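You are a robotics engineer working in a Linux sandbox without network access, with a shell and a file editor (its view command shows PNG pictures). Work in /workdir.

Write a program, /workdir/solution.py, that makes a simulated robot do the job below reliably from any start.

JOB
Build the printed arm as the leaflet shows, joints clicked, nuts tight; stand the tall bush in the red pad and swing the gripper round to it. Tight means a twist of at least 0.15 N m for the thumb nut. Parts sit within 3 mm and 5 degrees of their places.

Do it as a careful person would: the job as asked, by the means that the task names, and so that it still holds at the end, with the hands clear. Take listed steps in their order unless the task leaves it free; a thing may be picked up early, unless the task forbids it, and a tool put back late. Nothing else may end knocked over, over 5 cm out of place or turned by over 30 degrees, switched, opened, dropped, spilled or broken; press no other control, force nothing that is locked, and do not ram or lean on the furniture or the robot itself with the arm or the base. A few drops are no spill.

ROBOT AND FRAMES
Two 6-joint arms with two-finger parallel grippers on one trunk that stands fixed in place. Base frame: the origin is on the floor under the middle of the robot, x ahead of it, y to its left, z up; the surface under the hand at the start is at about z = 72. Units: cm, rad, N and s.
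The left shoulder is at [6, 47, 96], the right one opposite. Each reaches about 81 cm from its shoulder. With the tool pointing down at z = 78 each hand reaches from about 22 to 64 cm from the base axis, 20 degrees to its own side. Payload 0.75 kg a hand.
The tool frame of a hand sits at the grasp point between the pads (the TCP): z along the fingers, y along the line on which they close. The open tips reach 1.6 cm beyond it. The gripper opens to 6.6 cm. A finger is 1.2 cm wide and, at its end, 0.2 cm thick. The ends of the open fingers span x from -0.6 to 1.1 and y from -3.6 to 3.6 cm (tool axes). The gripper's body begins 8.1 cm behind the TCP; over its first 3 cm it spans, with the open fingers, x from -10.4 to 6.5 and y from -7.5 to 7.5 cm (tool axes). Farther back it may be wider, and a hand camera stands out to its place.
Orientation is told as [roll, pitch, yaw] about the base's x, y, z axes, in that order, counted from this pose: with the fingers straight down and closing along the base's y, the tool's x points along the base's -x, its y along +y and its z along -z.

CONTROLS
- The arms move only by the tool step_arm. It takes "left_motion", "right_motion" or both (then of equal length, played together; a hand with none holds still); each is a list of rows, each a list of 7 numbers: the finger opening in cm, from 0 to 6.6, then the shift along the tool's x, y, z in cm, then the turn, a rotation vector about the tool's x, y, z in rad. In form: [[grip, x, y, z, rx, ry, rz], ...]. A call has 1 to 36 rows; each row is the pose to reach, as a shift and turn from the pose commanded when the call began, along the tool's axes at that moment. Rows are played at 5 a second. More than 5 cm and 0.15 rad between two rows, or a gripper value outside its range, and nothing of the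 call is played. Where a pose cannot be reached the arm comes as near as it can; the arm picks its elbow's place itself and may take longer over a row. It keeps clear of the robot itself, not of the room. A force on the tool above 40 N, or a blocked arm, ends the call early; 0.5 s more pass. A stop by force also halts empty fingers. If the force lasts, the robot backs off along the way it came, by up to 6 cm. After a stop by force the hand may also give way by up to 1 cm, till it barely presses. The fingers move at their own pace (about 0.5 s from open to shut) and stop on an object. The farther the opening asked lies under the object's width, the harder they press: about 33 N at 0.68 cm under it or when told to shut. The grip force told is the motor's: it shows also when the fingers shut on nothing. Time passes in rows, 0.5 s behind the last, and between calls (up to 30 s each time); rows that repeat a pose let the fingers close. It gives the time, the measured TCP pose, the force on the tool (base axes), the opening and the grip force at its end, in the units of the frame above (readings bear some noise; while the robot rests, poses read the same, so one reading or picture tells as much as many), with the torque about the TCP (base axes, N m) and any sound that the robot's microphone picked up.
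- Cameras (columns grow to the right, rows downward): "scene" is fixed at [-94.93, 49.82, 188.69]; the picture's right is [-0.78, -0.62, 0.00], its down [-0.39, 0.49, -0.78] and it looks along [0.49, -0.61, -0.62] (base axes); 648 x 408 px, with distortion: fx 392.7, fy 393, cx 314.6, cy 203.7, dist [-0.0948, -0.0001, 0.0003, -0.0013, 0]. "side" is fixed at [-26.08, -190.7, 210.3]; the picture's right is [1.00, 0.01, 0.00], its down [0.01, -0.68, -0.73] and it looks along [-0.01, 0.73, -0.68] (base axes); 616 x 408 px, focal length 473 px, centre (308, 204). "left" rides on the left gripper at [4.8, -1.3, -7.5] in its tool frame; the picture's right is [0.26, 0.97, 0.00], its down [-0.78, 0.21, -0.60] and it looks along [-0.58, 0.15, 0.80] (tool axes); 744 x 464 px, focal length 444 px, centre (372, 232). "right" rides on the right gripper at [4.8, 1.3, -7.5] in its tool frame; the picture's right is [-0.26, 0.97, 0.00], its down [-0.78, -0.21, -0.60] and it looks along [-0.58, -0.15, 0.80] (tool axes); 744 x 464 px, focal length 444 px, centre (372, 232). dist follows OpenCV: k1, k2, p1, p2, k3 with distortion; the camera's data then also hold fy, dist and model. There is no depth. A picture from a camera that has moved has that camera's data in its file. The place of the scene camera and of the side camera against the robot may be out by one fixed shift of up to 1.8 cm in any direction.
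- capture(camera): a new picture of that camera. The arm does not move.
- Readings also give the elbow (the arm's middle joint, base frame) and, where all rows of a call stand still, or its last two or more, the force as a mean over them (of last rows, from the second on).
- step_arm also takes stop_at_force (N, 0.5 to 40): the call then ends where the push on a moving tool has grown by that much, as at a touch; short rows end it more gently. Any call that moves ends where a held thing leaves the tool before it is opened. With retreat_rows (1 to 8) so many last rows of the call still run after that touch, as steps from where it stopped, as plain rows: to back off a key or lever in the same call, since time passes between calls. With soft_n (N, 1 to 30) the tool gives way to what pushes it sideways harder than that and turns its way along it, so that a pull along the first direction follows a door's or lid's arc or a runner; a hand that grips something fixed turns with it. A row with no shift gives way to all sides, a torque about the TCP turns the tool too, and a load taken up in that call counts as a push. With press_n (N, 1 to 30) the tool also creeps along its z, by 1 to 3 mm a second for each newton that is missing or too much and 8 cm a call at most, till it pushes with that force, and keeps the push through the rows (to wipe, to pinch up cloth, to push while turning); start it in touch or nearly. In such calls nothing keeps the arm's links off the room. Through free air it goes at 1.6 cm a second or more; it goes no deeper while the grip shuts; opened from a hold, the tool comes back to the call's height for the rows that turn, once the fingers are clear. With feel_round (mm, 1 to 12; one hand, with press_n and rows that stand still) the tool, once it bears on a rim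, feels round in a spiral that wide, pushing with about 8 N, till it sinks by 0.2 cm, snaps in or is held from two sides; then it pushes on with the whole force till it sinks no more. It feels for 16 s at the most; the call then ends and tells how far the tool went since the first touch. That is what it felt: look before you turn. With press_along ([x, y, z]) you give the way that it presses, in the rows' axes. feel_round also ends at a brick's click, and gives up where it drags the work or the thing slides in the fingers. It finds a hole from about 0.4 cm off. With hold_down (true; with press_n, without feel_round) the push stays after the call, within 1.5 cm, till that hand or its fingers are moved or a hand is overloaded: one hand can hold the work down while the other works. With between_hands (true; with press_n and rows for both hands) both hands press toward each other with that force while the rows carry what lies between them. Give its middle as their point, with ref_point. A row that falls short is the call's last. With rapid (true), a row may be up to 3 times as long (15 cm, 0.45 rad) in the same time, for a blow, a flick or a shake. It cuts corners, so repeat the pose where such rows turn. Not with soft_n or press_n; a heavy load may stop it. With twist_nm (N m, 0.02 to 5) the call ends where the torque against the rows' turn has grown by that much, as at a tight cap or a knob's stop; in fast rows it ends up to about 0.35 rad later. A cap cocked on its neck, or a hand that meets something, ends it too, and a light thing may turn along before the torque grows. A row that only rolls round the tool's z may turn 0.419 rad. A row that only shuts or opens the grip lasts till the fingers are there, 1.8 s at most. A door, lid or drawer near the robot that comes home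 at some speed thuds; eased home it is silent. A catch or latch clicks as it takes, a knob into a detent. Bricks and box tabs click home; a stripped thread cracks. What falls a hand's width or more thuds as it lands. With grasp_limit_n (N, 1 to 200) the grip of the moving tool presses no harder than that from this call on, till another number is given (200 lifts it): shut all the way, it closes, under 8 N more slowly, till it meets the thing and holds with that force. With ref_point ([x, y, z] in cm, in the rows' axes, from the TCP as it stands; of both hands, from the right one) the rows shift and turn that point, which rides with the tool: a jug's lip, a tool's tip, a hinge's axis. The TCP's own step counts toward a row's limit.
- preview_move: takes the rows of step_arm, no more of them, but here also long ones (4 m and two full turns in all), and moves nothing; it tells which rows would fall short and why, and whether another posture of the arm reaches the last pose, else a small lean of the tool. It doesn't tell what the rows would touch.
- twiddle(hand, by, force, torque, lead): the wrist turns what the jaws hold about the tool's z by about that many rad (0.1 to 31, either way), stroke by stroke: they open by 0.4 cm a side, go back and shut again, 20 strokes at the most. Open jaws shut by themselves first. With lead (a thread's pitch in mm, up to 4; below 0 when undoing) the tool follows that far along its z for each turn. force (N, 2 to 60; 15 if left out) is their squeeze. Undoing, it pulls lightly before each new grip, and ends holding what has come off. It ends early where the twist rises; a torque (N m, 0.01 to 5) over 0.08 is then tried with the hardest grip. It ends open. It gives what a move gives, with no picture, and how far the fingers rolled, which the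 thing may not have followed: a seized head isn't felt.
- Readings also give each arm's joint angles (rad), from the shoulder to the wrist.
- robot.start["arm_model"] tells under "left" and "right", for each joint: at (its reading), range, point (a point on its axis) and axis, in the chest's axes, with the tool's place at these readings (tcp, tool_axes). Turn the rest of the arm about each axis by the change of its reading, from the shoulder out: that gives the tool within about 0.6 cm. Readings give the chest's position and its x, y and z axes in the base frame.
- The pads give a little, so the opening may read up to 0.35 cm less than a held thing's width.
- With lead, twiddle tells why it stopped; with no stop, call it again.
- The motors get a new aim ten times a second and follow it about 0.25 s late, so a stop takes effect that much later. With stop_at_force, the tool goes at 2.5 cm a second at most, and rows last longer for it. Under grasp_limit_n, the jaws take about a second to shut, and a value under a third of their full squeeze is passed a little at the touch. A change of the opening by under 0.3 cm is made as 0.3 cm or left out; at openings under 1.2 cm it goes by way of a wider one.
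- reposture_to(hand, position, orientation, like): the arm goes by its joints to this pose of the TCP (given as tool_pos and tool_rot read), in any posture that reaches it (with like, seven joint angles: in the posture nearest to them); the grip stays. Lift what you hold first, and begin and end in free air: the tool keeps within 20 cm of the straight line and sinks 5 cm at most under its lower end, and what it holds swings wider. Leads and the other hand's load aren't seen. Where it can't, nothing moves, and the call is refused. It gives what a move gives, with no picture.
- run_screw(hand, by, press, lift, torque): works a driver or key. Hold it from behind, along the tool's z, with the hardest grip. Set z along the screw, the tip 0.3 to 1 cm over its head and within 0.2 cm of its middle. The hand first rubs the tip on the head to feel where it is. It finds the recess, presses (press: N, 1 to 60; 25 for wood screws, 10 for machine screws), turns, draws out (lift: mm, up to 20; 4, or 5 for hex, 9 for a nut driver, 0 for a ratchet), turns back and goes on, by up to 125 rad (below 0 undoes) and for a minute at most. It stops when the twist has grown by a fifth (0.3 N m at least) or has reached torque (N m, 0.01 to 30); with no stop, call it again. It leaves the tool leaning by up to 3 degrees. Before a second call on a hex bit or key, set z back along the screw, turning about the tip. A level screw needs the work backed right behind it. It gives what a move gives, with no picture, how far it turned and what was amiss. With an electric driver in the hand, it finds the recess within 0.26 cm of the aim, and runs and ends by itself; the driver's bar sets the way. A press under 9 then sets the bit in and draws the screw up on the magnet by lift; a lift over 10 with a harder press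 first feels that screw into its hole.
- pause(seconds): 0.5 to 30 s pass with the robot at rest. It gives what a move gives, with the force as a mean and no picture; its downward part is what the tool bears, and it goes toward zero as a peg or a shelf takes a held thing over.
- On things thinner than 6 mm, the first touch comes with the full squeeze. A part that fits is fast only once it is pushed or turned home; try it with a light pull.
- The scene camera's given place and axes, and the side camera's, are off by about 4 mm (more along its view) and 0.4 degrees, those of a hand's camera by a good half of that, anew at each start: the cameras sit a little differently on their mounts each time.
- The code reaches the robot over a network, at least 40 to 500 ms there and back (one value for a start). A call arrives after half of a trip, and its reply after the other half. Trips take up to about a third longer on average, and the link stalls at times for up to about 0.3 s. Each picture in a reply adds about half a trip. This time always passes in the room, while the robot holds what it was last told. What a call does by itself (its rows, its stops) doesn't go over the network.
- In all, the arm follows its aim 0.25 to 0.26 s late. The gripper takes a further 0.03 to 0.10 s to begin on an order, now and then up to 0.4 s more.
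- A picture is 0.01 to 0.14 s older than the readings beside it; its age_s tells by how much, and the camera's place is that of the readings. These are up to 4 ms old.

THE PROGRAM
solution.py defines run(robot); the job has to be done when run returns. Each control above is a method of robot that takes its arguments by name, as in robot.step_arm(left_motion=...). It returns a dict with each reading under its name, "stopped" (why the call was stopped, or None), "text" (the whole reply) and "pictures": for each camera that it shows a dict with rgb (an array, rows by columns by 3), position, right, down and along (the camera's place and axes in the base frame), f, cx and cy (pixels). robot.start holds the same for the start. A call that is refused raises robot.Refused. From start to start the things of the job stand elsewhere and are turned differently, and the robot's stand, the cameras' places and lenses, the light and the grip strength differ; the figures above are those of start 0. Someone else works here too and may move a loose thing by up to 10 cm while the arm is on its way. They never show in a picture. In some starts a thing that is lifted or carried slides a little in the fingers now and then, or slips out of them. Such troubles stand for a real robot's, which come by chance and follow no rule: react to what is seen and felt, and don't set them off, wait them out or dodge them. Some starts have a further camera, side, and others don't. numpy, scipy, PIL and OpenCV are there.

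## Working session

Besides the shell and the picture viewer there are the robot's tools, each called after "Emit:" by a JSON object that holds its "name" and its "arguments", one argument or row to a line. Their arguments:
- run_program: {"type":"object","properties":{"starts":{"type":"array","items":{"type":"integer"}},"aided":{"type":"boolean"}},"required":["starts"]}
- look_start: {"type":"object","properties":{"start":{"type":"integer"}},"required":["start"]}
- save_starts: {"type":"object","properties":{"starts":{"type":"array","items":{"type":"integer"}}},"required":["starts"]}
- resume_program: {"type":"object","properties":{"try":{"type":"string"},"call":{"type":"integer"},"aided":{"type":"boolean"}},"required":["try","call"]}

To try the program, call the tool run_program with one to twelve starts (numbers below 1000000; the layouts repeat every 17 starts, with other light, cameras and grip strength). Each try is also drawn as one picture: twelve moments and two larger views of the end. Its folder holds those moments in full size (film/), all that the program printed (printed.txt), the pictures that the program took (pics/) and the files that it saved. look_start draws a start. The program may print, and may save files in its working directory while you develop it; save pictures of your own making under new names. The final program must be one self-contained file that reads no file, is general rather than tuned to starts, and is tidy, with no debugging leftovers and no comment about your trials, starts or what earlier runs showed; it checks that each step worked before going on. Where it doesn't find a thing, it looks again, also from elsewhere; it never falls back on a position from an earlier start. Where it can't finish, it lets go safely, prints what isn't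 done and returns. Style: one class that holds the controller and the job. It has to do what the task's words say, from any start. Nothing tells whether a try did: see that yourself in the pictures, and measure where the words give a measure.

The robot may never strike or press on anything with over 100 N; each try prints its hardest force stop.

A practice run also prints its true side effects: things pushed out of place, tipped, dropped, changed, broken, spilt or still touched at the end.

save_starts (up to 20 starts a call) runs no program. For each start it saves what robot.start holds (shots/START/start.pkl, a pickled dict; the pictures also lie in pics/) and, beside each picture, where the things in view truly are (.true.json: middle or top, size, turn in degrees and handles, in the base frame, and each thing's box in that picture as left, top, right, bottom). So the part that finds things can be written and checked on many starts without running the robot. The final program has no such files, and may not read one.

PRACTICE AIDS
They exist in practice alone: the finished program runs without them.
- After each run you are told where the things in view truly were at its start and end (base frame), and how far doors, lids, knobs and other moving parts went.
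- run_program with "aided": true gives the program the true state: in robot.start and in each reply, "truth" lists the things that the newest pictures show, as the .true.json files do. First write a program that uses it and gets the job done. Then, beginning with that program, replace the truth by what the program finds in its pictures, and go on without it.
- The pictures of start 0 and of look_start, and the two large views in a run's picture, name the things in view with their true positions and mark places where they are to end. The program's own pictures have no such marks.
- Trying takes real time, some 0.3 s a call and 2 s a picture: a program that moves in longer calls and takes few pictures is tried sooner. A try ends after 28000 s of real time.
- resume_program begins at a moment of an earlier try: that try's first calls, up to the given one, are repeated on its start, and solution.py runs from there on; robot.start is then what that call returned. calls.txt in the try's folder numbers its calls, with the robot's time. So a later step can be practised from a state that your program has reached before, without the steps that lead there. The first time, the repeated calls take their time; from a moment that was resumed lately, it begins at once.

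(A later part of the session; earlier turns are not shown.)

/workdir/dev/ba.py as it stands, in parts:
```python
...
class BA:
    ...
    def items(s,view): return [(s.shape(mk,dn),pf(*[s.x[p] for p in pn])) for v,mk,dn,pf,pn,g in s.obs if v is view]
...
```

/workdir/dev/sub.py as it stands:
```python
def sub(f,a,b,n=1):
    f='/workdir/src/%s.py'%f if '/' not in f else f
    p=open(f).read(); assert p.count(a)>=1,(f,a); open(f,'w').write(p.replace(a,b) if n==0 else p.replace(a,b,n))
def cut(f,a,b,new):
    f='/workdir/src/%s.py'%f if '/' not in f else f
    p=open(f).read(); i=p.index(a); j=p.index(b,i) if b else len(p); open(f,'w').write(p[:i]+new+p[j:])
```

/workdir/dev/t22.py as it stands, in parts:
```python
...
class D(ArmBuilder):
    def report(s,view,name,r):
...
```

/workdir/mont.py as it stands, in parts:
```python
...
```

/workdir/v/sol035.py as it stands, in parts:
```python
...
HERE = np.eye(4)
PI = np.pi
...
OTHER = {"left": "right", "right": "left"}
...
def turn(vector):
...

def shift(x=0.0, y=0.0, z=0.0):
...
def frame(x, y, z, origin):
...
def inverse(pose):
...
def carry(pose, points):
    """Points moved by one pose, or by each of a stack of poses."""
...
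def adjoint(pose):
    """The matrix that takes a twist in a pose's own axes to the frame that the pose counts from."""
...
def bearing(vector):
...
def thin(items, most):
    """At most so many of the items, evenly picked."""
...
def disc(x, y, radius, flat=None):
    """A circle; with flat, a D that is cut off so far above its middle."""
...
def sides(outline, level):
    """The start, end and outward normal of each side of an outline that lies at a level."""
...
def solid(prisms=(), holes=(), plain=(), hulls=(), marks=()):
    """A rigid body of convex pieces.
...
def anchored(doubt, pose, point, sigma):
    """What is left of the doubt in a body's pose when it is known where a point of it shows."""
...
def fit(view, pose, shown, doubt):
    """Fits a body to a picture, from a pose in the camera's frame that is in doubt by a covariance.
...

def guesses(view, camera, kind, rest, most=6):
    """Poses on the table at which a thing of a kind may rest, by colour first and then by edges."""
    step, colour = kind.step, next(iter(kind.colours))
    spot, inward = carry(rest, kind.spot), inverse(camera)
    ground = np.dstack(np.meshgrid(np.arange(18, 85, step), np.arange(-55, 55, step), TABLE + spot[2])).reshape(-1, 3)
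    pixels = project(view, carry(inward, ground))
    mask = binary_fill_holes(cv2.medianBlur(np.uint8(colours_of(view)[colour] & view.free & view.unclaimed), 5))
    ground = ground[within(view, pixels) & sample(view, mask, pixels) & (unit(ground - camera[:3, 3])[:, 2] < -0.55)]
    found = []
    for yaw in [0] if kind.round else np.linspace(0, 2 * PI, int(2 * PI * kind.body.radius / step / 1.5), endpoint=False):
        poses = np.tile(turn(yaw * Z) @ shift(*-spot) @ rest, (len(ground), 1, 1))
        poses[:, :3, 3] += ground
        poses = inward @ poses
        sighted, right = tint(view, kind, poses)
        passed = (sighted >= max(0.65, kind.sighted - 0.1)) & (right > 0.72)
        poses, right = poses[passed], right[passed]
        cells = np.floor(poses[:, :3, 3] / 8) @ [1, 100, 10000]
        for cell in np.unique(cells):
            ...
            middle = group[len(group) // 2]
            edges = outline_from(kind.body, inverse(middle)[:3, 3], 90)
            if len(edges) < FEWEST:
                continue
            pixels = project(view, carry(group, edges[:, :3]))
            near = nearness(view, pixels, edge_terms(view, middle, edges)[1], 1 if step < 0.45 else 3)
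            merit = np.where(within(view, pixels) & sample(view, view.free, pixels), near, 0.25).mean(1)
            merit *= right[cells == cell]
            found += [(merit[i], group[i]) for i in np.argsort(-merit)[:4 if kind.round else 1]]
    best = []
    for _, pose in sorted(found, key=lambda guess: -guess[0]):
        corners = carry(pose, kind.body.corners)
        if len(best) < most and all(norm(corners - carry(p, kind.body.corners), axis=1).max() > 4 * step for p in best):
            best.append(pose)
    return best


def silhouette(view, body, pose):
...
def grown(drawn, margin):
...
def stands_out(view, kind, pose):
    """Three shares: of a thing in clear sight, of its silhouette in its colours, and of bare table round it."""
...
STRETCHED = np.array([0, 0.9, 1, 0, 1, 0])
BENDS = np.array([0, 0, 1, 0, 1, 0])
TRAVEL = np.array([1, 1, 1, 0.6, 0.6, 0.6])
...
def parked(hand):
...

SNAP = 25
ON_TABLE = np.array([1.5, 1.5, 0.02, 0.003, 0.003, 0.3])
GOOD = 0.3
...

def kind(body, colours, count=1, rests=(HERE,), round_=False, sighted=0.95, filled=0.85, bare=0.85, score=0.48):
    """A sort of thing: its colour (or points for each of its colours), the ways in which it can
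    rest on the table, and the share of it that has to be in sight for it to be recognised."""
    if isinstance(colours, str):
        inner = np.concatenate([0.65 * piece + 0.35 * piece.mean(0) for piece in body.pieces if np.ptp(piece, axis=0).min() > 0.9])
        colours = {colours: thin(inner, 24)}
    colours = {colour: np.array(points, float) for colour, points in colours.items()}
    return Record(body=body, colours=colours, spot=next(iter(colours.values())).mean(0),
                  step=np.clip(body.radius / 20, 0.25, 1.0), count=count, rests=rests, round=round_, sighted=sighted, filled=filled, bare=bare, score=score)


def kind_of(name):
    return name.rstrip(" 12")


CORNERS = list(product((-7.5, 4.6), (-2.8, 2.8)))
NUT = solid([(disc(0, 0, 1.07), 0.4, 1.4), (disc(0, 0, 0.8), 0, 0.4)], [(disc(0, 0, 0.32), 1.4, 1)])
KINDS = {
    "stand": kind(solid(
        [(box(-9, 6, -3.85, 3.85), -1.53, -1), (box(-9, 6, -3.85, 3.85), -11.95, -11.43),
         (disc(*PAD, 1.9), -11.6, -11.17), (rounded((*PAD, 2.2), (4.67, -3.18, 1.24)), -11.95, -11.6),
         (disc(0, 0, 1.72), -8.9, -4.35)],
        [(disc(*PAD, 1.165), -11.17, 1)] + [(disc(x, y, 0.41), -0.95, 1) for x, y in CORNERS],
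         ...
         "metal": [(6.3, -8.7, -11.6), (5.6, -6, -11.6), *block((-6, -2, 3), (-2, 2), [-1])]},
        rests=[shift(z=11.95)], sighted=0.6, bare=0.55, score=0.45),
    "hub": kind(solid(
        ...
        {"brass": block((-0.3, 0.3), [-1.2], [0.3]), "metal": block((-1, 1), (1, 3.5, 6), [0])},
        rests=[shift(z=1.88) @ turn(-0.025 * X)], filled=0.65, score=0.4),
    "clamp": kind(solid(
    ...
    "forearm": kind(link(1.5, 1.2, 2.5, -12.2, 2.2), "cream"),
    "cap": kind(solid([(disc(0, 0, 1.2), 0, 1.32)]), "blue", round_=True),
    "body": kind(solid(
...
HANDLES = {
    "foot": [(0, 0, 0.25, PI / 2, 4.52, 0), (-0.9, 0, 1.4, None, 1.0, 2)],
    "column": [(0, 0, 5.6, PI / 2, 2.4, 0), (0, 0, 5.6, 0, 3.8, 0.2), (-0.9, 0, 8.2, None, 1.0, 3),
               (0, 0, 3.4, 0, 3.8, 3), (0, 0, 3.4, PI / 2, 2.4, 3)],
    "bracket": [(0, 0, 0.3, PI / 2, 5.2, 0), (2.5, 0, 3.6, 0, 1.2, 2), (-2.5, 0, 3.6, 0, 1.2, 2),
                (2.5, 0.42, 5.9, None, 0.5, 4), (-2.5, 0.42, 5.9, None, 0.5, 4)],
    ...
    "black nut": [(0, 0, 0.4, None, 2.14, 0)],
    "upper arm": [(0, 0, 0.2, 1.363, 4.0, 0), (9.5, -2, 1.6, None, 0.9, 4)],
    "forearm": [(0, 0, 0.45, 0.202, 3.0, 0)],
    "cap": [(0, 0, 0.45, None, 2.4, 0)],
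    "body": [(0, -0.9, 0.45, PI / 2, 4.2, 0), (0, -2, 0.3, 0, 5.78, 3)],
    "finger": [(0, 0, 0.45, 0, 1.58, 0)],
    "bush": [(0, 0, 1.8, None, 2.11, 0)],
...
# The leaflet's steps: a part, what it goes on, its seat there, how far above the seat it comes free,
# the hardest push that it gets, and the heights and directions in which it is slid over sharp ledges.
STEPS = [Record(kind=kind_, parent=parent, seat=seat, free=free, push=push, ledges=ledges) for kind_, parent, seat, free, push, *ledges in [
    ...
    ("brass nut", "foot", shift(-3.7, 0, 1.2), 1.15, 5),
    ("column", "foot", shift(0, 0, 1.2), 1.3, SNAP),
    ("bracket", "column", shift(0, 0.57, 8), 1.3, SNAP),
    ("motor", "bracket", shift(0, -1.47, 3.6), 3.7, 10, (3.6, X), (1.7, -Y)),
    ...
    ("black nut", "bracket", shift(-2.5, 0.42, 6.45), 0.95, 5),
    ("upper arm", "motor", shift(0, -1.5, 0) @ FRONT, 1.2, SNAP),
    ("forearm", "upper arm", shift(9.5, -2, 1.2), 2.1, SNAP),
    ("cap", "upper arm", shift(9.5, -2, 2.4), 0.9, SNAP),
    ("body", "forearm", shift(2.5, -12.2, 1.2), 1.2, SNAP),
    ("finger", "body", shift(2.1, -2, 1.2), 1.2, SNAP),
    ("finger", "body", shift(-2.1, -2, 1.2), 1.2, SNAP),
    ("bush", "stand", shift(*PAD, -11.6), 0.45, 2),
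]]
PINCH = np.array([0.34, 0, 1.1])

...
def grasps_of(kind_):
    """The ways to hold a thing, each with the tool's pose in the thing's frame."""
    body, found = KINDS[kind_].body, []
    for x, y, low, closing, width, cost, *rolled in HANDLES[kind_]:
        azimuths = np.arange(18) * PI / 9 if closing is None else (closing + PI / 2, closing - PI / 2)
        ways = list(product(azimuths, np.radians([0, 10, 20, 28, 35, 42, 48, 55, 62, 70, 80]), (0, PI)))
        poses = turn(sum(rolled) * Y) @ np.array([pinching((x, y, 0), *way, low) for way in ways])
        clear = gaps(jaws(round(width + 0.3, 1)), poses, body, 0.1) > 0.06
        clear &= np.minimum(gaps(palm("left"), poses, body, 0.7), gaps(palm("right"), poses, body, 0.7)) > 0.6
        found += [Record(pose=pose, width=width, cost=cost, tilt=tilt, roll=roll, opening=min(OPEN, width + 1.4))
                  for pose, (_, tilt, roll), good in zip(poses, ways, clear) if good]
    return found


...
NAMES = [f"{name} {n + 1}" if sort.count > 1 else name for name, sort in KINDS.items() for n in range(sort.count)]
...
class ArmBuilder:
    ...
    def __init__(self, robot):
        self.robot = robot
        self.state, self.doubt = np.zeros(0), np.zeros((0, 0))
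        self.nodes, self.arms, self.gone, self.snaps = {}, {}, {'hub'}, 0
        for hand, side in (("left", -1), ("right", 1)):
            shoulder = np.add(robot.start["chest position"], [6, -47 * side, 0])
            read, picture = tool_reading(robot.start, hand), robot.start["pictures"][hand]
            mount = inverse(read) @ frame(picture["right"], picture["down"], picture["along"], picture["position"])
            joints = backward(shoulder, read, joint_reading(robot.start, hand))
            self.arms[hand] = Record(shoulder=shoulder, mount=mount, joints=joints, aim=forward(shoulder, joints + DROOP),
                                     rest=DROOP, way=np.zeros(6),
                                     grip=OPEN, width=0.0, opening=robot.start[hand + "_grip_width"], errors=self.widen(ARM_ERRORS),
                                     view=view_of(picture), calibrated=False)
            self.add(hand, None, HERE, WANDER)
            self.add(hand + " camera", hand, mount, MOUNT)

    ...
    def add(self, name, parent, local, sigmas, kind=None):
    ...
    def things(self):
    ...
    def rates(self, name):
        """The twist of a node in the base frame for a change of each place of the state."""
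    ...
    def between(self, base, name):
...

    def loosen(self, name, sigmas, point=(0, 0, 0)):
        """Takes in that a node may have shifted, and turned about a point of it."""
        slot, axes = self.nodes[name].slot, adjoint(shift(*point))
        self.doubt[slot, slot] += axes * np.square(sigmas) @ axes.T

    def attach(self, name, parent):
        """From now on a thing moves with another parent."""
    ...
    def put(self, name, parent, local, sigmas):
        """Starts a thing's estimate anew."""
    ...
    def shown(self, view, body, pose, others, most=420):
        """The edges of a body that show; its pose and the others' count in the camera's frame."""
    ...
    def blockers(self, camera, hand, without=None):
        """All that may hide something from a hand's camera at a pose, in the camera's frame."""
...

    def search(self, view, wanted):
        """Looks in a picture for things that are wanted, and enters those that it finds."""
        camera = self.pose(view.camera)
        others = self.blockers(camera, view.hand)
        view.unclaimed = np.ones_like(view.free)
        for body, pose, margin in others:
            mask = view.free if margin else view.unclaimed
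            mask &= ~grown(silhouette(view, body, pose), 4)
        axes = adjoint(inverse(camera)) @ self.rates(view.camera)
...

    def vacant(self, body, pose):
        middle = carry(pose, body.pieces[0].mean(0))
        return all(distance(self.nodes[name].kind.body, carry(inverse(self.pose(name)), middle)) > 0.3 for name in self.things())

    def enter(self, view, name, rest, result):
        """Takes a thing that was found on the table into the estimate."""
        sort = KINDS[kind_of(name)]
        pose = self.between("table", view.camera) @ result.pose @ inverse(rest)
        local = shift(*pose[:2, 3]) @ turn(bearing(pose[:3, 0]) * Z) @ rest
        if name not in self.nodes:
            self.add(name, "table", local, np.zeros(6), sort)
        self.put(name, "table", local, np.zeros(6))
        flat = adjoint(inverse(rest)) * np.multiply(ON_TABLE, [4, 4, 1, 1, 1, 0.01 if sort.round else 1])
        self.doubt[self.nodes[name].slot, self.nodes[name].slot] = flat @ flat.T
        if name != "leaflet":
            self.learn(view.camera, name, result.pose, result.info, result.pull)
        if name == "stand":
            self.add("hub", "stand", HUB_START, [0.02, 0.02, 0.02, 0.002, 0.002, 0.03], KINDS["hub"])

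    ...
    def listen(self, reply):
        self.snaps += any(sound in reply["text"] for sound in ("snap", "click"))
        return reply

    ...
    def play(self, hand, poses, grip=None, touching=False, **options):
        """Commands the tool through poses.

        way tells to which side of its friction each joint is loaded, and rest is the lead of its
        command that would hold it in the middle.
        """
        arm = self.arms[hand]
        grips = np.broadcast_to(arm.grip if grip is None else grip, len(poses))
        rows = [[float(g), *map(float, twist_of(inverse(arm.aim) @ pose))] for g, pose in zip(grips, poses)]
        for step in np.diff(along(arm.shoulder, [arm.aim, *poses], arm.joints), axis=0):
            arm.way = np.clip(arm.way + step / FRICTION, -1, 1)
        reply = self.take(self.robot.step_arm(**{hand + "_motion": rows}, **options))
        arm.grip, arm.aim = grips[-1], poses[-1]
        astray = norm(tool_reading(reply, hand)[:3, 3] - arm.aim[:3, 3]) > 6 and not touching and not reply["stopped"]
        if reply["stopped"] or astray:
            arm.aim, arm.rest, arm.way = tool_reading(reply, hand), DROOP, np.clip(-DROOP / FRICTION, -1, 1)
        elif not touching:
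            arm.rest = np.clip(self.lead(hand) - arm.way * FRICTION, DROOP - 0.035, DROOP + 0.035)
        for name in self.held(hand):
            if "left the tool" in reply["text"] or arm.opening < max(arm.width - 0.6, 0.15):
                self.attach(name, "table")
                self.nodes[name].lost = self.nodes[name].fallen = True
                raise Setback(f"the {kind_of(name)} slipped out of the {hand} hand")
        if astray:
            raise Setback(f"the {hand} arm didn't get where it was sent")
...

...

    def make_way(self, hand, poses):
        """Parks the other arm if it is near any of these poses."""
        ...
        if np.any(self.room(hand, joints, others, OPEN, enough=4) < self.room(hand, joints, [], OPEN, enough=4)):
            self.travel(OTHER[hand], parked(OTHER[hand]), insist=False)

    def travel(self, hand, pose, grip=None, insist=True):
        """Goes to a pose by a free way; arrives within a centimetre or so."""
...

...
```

```bash
cd /workdir/dev && cat > ed1.py <<'EOF'
from sub import *
# ---- p1
sub('p1','''    for yaw in [0] if kind.round else np.linspace(''','''    for yaw in [0] if on_end(kind, rest) else np.linspace(''')
sub('p1','''np.argsort(-merit)[:4 if kind.round else 1]]''','''np.argsort(-merit)[:4 if on_end(kind, rest) else 1]]''')
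sub('p1','''def guesses(view''','''def on_end(kind, rest):
    """Whether a thing that rests so looks the same from all sides."""
    return kind.round and abs(rest[2, 2]) > 0.9


def guesses(view''')
# ---- p2
sub('p2','BENDS = np.array([0, 0, 1, 0, 1, 0])','BENDS = np.array([0, 0, 3, 0, 1, 0])\nWAIST_TORQUE = 860.0')
sub('p2','SNAP = 25\n','')
cut('p2','def kind(body','def kind_of','''def kind(body, colours, count=1, rest=HERE, round_=False, sighted=0.95, filled=0.85, bare=0.85, score=0.48):
    """A sort of thing: its colour (or points for each of its colours), how it stands on the table,
    and the least shares and score with which it is recognised."""
    if isinstance(colours, str):
        inner = np.concatenate([0.65 * piece + 0.35 * piece.mean(0) for piece in body.pieces if np.ptp(piece, axis=0).min() > 0.9])
        colours = {colours: thin(inner, 24)}
    colours = {colour: np.array(points, float) for colour, points in colours.items()}
    return Record(body=body, colours=colours, spot=next(iter(colours.values())).mean(0), step=np.clip(body.radius / 20, 0.25, 1.0),
                  count=count, rest=rest, round=round_, sighted=sighted, filled=filled, bare=bare, score=score)


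@lru_cache(maxsize=None)
def rests_of(kind_):
    """All poses in which a thing can lie on the table, the usual one first."""
    sort = KINDS[kind_]
    pieces, planes, rests = sort.body.pieces, ConvexHull(sort.body.corners).equations, [sort.rest]
    middle = np.average([piece.mean(0) for piece in pieces], 0, [ConvexHull(piece).volume for piece in pieces])
    for plane in planes[np.argsort(planes[:, 3] + planes[:, :3] @ middle)[::-1]]:
        pose = shift(z=-plane[3])
        pose[:3, :3] = Rotation.align_vectors([-Z], [plane[:3]])[0].as_matrix()
        x, y, height = carry(pose, middle)
        ring = carry(inverse(pose), np.c_[disc(x, y, 0.12 * height), np.zeros(20)])
        unlike = [norm((rest - pose)[2, 2 * sort.round:3]) > 0.45 for rest in rests]
        if all(unlike) and np.max(ring @ planes[:, :3].T + planes[:, 3]) < 0.01:
            rests.append(pose)
    return rests


''')
sub('p2','rests=[shift(z=11.95)]','rest=shift(z=11.95)')
sub('p2','rests=[shift(z=1.88) @ turn(-0.025 * X)]','rest=shift(z=1.88) @ turn(-0.025 * X)')
sub('p2','[(disc(0, 0, 0.32), 1.4, 1)])','[(disc(0, 0, 0.32), 1.4, 1), (disc(0, 0, 0.32), 0, -1)])')
sub('p2','solid([(disc(0, 0, 1.2), 0, 1.32)])','solid([(disc(0, 0, 1.2), 0, 1.32)], [(disc(0, 0, 0.525), 0, -1)])')
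sub('p2','''(0, 0, 3.4, 0, 3.8, 3), (0, 0, 3.4, PI / 2, 2.4, 3)],''','''(1.0, 0, 8.2, None, 0.7, 4),
               (0, 0, 3.4, 0, 3.8, 3), (0, 0, 3.4, PI / 2, 2.4, 3), (1.1, 0, 6.9, PI / 2, 2.4, 4), (-1.1, 0, 6.9, PI / 2, 2.4, 4)],''')
sub('p2','''(-0.9, 0, 8.2, None, 1.0, 3),
               (1.0''','''(-0.9, 0, 8.2, None, 1.0, 3), (1.0''')
sub('p2','''"finger": [(0, 0, 0.45, 0, 1.58, 0)],''','''"finger": [(0, 0, 0.45, 0, 1.58, 0), (0, -2.6, 0.25, 0, 1.05, 4),
               (-0.6, -1.6, -0.35, 0, 1.2, 4, PI / 2), (0.6, -1.6, -0.35, 0, 1.2, 4, -PI / 2)],''')
sub('p2','''"forearm": [(0, 0, 0.45, 0.202, 3.0, 0)],''','''"forearm": [(0, 0, 0.45, 0.202, 3.0, 0), (1.25, -6.1, 0.25, 0.202, 2.7, 4)],''')
sub('p2','''(9.5, -2, 1.6, None, 0.9, 4)],''','''(9.5, -2, 1.6, None, 0.9, 4), (5.7, -1.2, 0.25, 1.363, 3.3, 4)],''')
for a,b in (('("column", "foot", shift(0, 0, 1.2), 1.3, SNAP)',28),('0.57, 8), 1.3, SNAP)',28),('FRONT, 1.2, SNAP)',25),('2.1, SNAP)',22),('0.9, SNAP)',22),('-12.2, 1.2), 1.2, SNAP)',22),('shift(2.1, -2, 1.2), 1.2, SNAP)',19),('shift(-2.1, -2, 1.2), 1.2, SNAP)',22)):
    sub('p2',a,a.replace('SNAP',str(b)))
sub('p2','''# the hardest push that it gets, and the heights''','''# the hardest push that it gets (over FIRM if it clicks home), and the heights''')
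sub('p2','PINCH = np.array','FIRM = 10\nPINCH = np.array')
sub('p2','''    """The ways to hold a thing, each with the tool's pose in the thing's frame."""
    body, found = KINDS[kind_].body, []
    for x, y, low, closing, width, cost, *rolled in HANDLES[kind_]:''','''    """The ways to hold a thing, each with the tool's pose in the thing's frame; the last are from below."""
    body, found = KINDS[kind_].body, []
    _, y, _, closing, width, *_ = HANDLES[kind_][0]
    below = [(0, y, low - body.pieces[0][:, 2].max(), closing and PI - closing, width, 5, PI) for low in (0.2, 0.65)]
    for x, y, low, closing, width, cost, *rolled in HANDLES[kind_] + below * (kind_ not in ("column", "motor")):''')
# ---- p3
sub('p3',"self.nodes, self.arms, self.gone, self.snaps = {}, {}, {'hub'}, 0","self.nodes, self.arms, self.sounds, self.spurned = {}, {}, set(), set()\n        self.rests = {name: [KINDS[kind_of(name)].rest] for name in NAMES}")
sub('p3','''    def loosen(self, name, sigmas, point=(0, 0, 0)):
        """Takes in that a node may have shifted, and turned about a point of it."""
        slot, axes = self.nodes[name].slot, adjoint(shift(*point))
        self.doubt[slot, slot] += axes * np.square(sigmas) @ axes.T
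''','''    def loosen(self, name, sigmas, about=HERE):
        """Takes in that a node may have shifted and turned, along and about the axes of a frame in it."""
        slot, axes = self.nodes[name].slot, adjoint(about)
        self.doubt[slot, slot] += axes * np.square(sigmas) @ axes.T

    def skid(self, name, amount):
        """Takes in that a thing may have slid and turned on the table."""
        pose = self.pose(name)
        self.loosen(name, ON_TABLE * [amount, amount, 1, 1, 1, amount], inverse(pose) @ shift(*pose[:3, 3]))

    def lose(self, name):
        """Takes in that a thing has fallen, and may lie anywhere on any side."""
        self.attach(name, "table")
        self.nodes[name].lost, self.rests[name] = True, rests_of(kind_of(name))
''')
cut('p3','    def search(self','    def vacant','''    def sightings(self, view, sort, rests):
        """Fits of a sort of thing in those parts of a picture that nothing known takes up."""
        camera = self.pose(view.camera)
        others = self.blockers(camera, view.hand)
        view.unclaimed = np.ones_like(view.free)
        for body, pose, margin in others:
            mask = view.free if margin else view.unclaimed
            mask &= ~grown(silhouette(view, body, pose), 4)
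        axes, found = adjoint(inverse(camera)) @ self.rates(view.camera), []
        for rest in rests:
            for pose in guesses(view, camera, sort, rest):
                back = adjoint(inverse(pose)) @ axes
                flat = adjoint(inverse(rest)) * np.multiply(ON_TABLE, [1, 1, 1, 1, 1, 0.01 if on_end(sort, rest) else 1])
                flat[:, 5] *= min(1, 5 * sort.step / sort.body.radius)
                doubt = anchored(back @ self.doubt @ back.T + flat @ flat.T, pose, sort.spot, sort.step)
                result = fit(view, pose, lambda at: self.shown(view, sort.body, at, others), doubt)
                if result:
                    result.rest = rest
                    found.append(result)
        return found

    def search(self, view, wanted):
        """Looks in a picture for things that are wanted, and enters those that it finds."""
        found = []
        for kind_ in dict.fromkeys(map(kind_of, wanted)):
            rests = max((self.rests[name] for name in wanted if kind_of(name) == kind_), key=len)
            found += [(kind_, result) for result in self.sightings(view, KINDS[kind_], rests)]
        for kind_, result in sorted(found, key=lambda entry: -entry[1].score):
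            sort = KINDS[kind_]
            names = [name for name in wanted if kind_of(name) == kind_ and name not in self.things()]
            shares = stands_out(view, sort, result.pose)
            if (names and result.score > sort.score and np.all(np.greater(shares, (sort.sighted, sort.filled, sort.bare)))
                    and self.vacant(sort.body, self.pose(view.camera) @ result.pose)):
                self.report(view, kind_ + "?", result)
                self.enter(view, names[0], result)
                view.unclaimed &= ~grown(silhouette(view, sort.body, result.pose), 4)

''')
cut('p3','    def enter(self','        if name != "leaflet"','''    def enter(self, view, name, result):
        """Takes a thing that was found on the table into the estimate."""
        sort, rest = KINDS[kind_of(name)], result.rest
        pose = self.between("table", view.camera) @ result.pose @ inverse(rest)
        local = shift(*pose[:2, 3]) @ turn(bearing(pose[:3, 0]) * Z) @ rest
        if name not in self.nodes:
            self.add(name, "table", local, np.zeros(6), sort)
        self.put(name, "table", local, np.zeros(6))
        self.loosen(name, ON_TABLE * [4, 4, 1, 1, 1, 0.01 if on_end(sort, rest) else 1], inverse(rest))
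''')
# ---- p4
sub('p4','''        self.snaps += any(sound in reply["text"] for sound in ("snap", "click"))
''','''        self.sounds |= {sound for sound in ("snap", "pop", "thud") if sound in str(reply.get("heard"))}
''')
sub('p4','''                self.attach(name, "table")
                self.nodes[name].lost = self.nodes[name].fallen = True
''','''                self.lose(name)
''')
cut('p4','    def make_way','    def travel','''    def park(self, hand):
        if norm(self.pose(hand) - parked(hand)) > 5:
            self.travel(hand, parked(hand), insist=False)

''')
sub('p4','''            self.travel(OTHER[hand], parked(OTHER[hand]), insist=False)
            way = self.route''','''            self.park(OTHER[hand])
            way = self.route''')
EOF
python ed1.py && grep -n "heard" ../runs/035_start11/log.txt | head -3 | cut -c1-200; cat off.py t22.py | head -40
```

```text
283:560 1039    ! step_arm heard: snap ['heard', 'stops so far']
346:638 1177    ! step_arm heard: snap ['heard', 'stops so far']
968:1698 2986    ! step_arm heard: snap | stopped in row 5 (right hand): the arm was blocked; the commanded pose is now the measured one ['heard', 'stops so far', 'stopped in row 5 (right hand)']
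# offline replay helpers
import sys,json,pickle,glob,time,cv2,numpy as np
sys.path.insert(0,'/workdir')
exec(compile(''.join(open('/workdir/src/p%d.py'%i).read() for i in range(1,10) if glob.glob('/workdir/src/p%d.py'%i)),'sol','exec'))
np.set_printoptions(linewidth=200,suppress=True,precision=2)
def loadpic(p):
    c=json.load(open(p[:-4]+'.json')); c['rgb']=cv2.imread(p)[:,:,::-1].copy(); return c
class Fake:
    def __init__(s,start): s.start=start; s.next=None
    def capture(s,camera): return {'pictures':{camera:s.next}}
def overlay(view,results,S=1):
    im=cv2.resize(np.clip(view.smooth,0,255).astype(np.uint8)[:,:,::-1].copy(),None,fx=S,fy=S,interpolation=cv2.INTER_CUBIC)
    for name,r in results:
        if r is None: continue
        px,n,_=edge_terms(view,r.pose,r.edges); o,w=match(view,px,n,1.0)
        for p,ww in zip(px,w): cv2.circle(im,tuple(np.round(((p+.5)*S-.5)*16).astype(int)),12,(255,0,255) if ww>.25 else (0,255,255),-1,cv2.LINE_AA,4)
        cv2.putText(im,'%s %.2f'%(name,r.score),tuple((np.clip(px.mean(0),[0,12],[650,460])*S).astype(int)),0,0.45,(0,0,255),1,cv2.LINE_AA)
    return im
from off import *
from mont import mont
TN={'foot':'arm foot','motor':'gear motor','clamp':'motor clamp','bush':'tall bush','column':'arm column','bracket':'shoulder bracket','upper arm':'upper arm','forearm':'forearm','cap':'elbow cap','body':'gripper body','finger':'gripper finger','brass nut':'thumb nut','black nut':'thumb nut'}
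def truth(k):
    T=[]
    for f in glob.glob('/workdir/shots/%d/pics/*.true.json'%(k%17)): T+=json.load(open(f))['things']
    import re
    return T+EXTRA.get(k%17,[])
EXTRA={10:[dict(name='thumb nut',centre=c,yaw=0) for c in ()]}
def err(T,kind,pose):
    c=carry(pose,KINDS[kind].body.centre); L=[t for t in T if t['name']==TN.get(kind)]
    if not L: return -1,0,np.zeros(3)
    t=min(L,key=lambda t:norm(c-t['centre']))
    return norm(c-t['centre']),0 if KINDS[kind].round else (np.degrees(wrap(bearing(pose[:3,0])-np.radians(t['yaw']))) if kind!='clamp' else np.degrees(wrap(2*(bearing(pose[:3,0])-np.radians(t['yaw'])))/2)),c-t['centre']
ALL=[k+(' %d'%(i+1) if v.count>1 else '') for k,v in KINDS.items() for i in range(v.count) if k not in('hub',)]
class D(ArmBuilder):
    def report(s,view,name,r):
        if r is None: return
        if name.endswith('?'):
            e=err(s.T,name[:-1],r.place); s.cands.append((name[:-1],r.score,r.inside,r.ring,len(r.edges),e[0],e[1],r.taken,s.k,s.fn))
            if r.taken: s.res.append((name,r))
        else: s.res.append((name,r)); s.tr.append((name,r.score,len(r.edges),r.scatter,r.surprise,s.k,s.fn))
```

```bash
cd /workdir && for k in foot "brass nut" column bracket motor clamp "black nut" "upper arm" forearm cap body finger bush; do echo -n "$k: "; grep -h -A1 "CHECKPOINT released $k" runs/03[45]_start*/log.txt | grep -o "score [0-9.]*" | cut -c7- | sort | tr '\n' ' '; echo; done; grep -h "thud" runs/03[45]_start*/log.txt | cut -c1-100 | head; grep -l "left the tool\|slipped" runs/*/log.txt
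```

```text
foot: 0.55 0.56 0.57 0.57 0.59 0.60 0.62 0.62 0.63 0.64 0.68 0.69 
brass nut: 0.51 0.52 0.53 0.53 0.53 0.56 0.56 0.56 0.56 0.57 0.57 0.58 0.58 0.58 0.59 0.59 0.59 0.60 0.60 0.60 0.60 0.62 0.62 
column: 0.52 0.56 0.56 0.57 0.58 0.60 0.60 0.62 0.63 0.63 0.63 0.65 0.66 0.73 0.76 
bracket: 0.48 0.48 0.55 0.58 0.59 0.60 0.61 0.61 0.61 0.61 0.62 0.63 0.64 
motor: 0.54 0.55 0.58 0.60 0.78 0.78 0.82 
clamp: 0.55 0.59 0.62 0.63 0.67 0.68 0.70 0.72 
black nut: 0.54 0.55 0.56 0.56 0.57 0.59 0.59 0.59 0.60 0.65 
upper arm: 0.46 0.64 0.71 
forearm: 0.60 0.63 
cap: 0.62 0.73 
body: 0.55 0.55 
finger: 0.24 0.69 0.77 
bush: 0.83 
762 1340    ! step_arm heard: thud ['heard']
829 1246    ! step_arm heard: thud, thud, thud, thud ['heard']
345 503    ! step_arm heard: thud ['heard']
784 1286    ! step_arm heard: thud ['heard', 'stops so far']
1705 2544    ! step_arm heard: thud ['heard', 'stops so far']
148 265    ! step_arm heard: thud ['heard']
runs/022_start0/log.txt
runs/023_start0/log.txt
runs/025_start4/log.txt
runs/025_start8/log.txt
runs/027_start1/log.txt
runs/028_start12/log.txt
runs/029_start12/log.txt
runs/035_start1/log.txt
runs/035_start4/log.txt
runs/035_start7/log.txt
runs/037_start8/log.txt
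```

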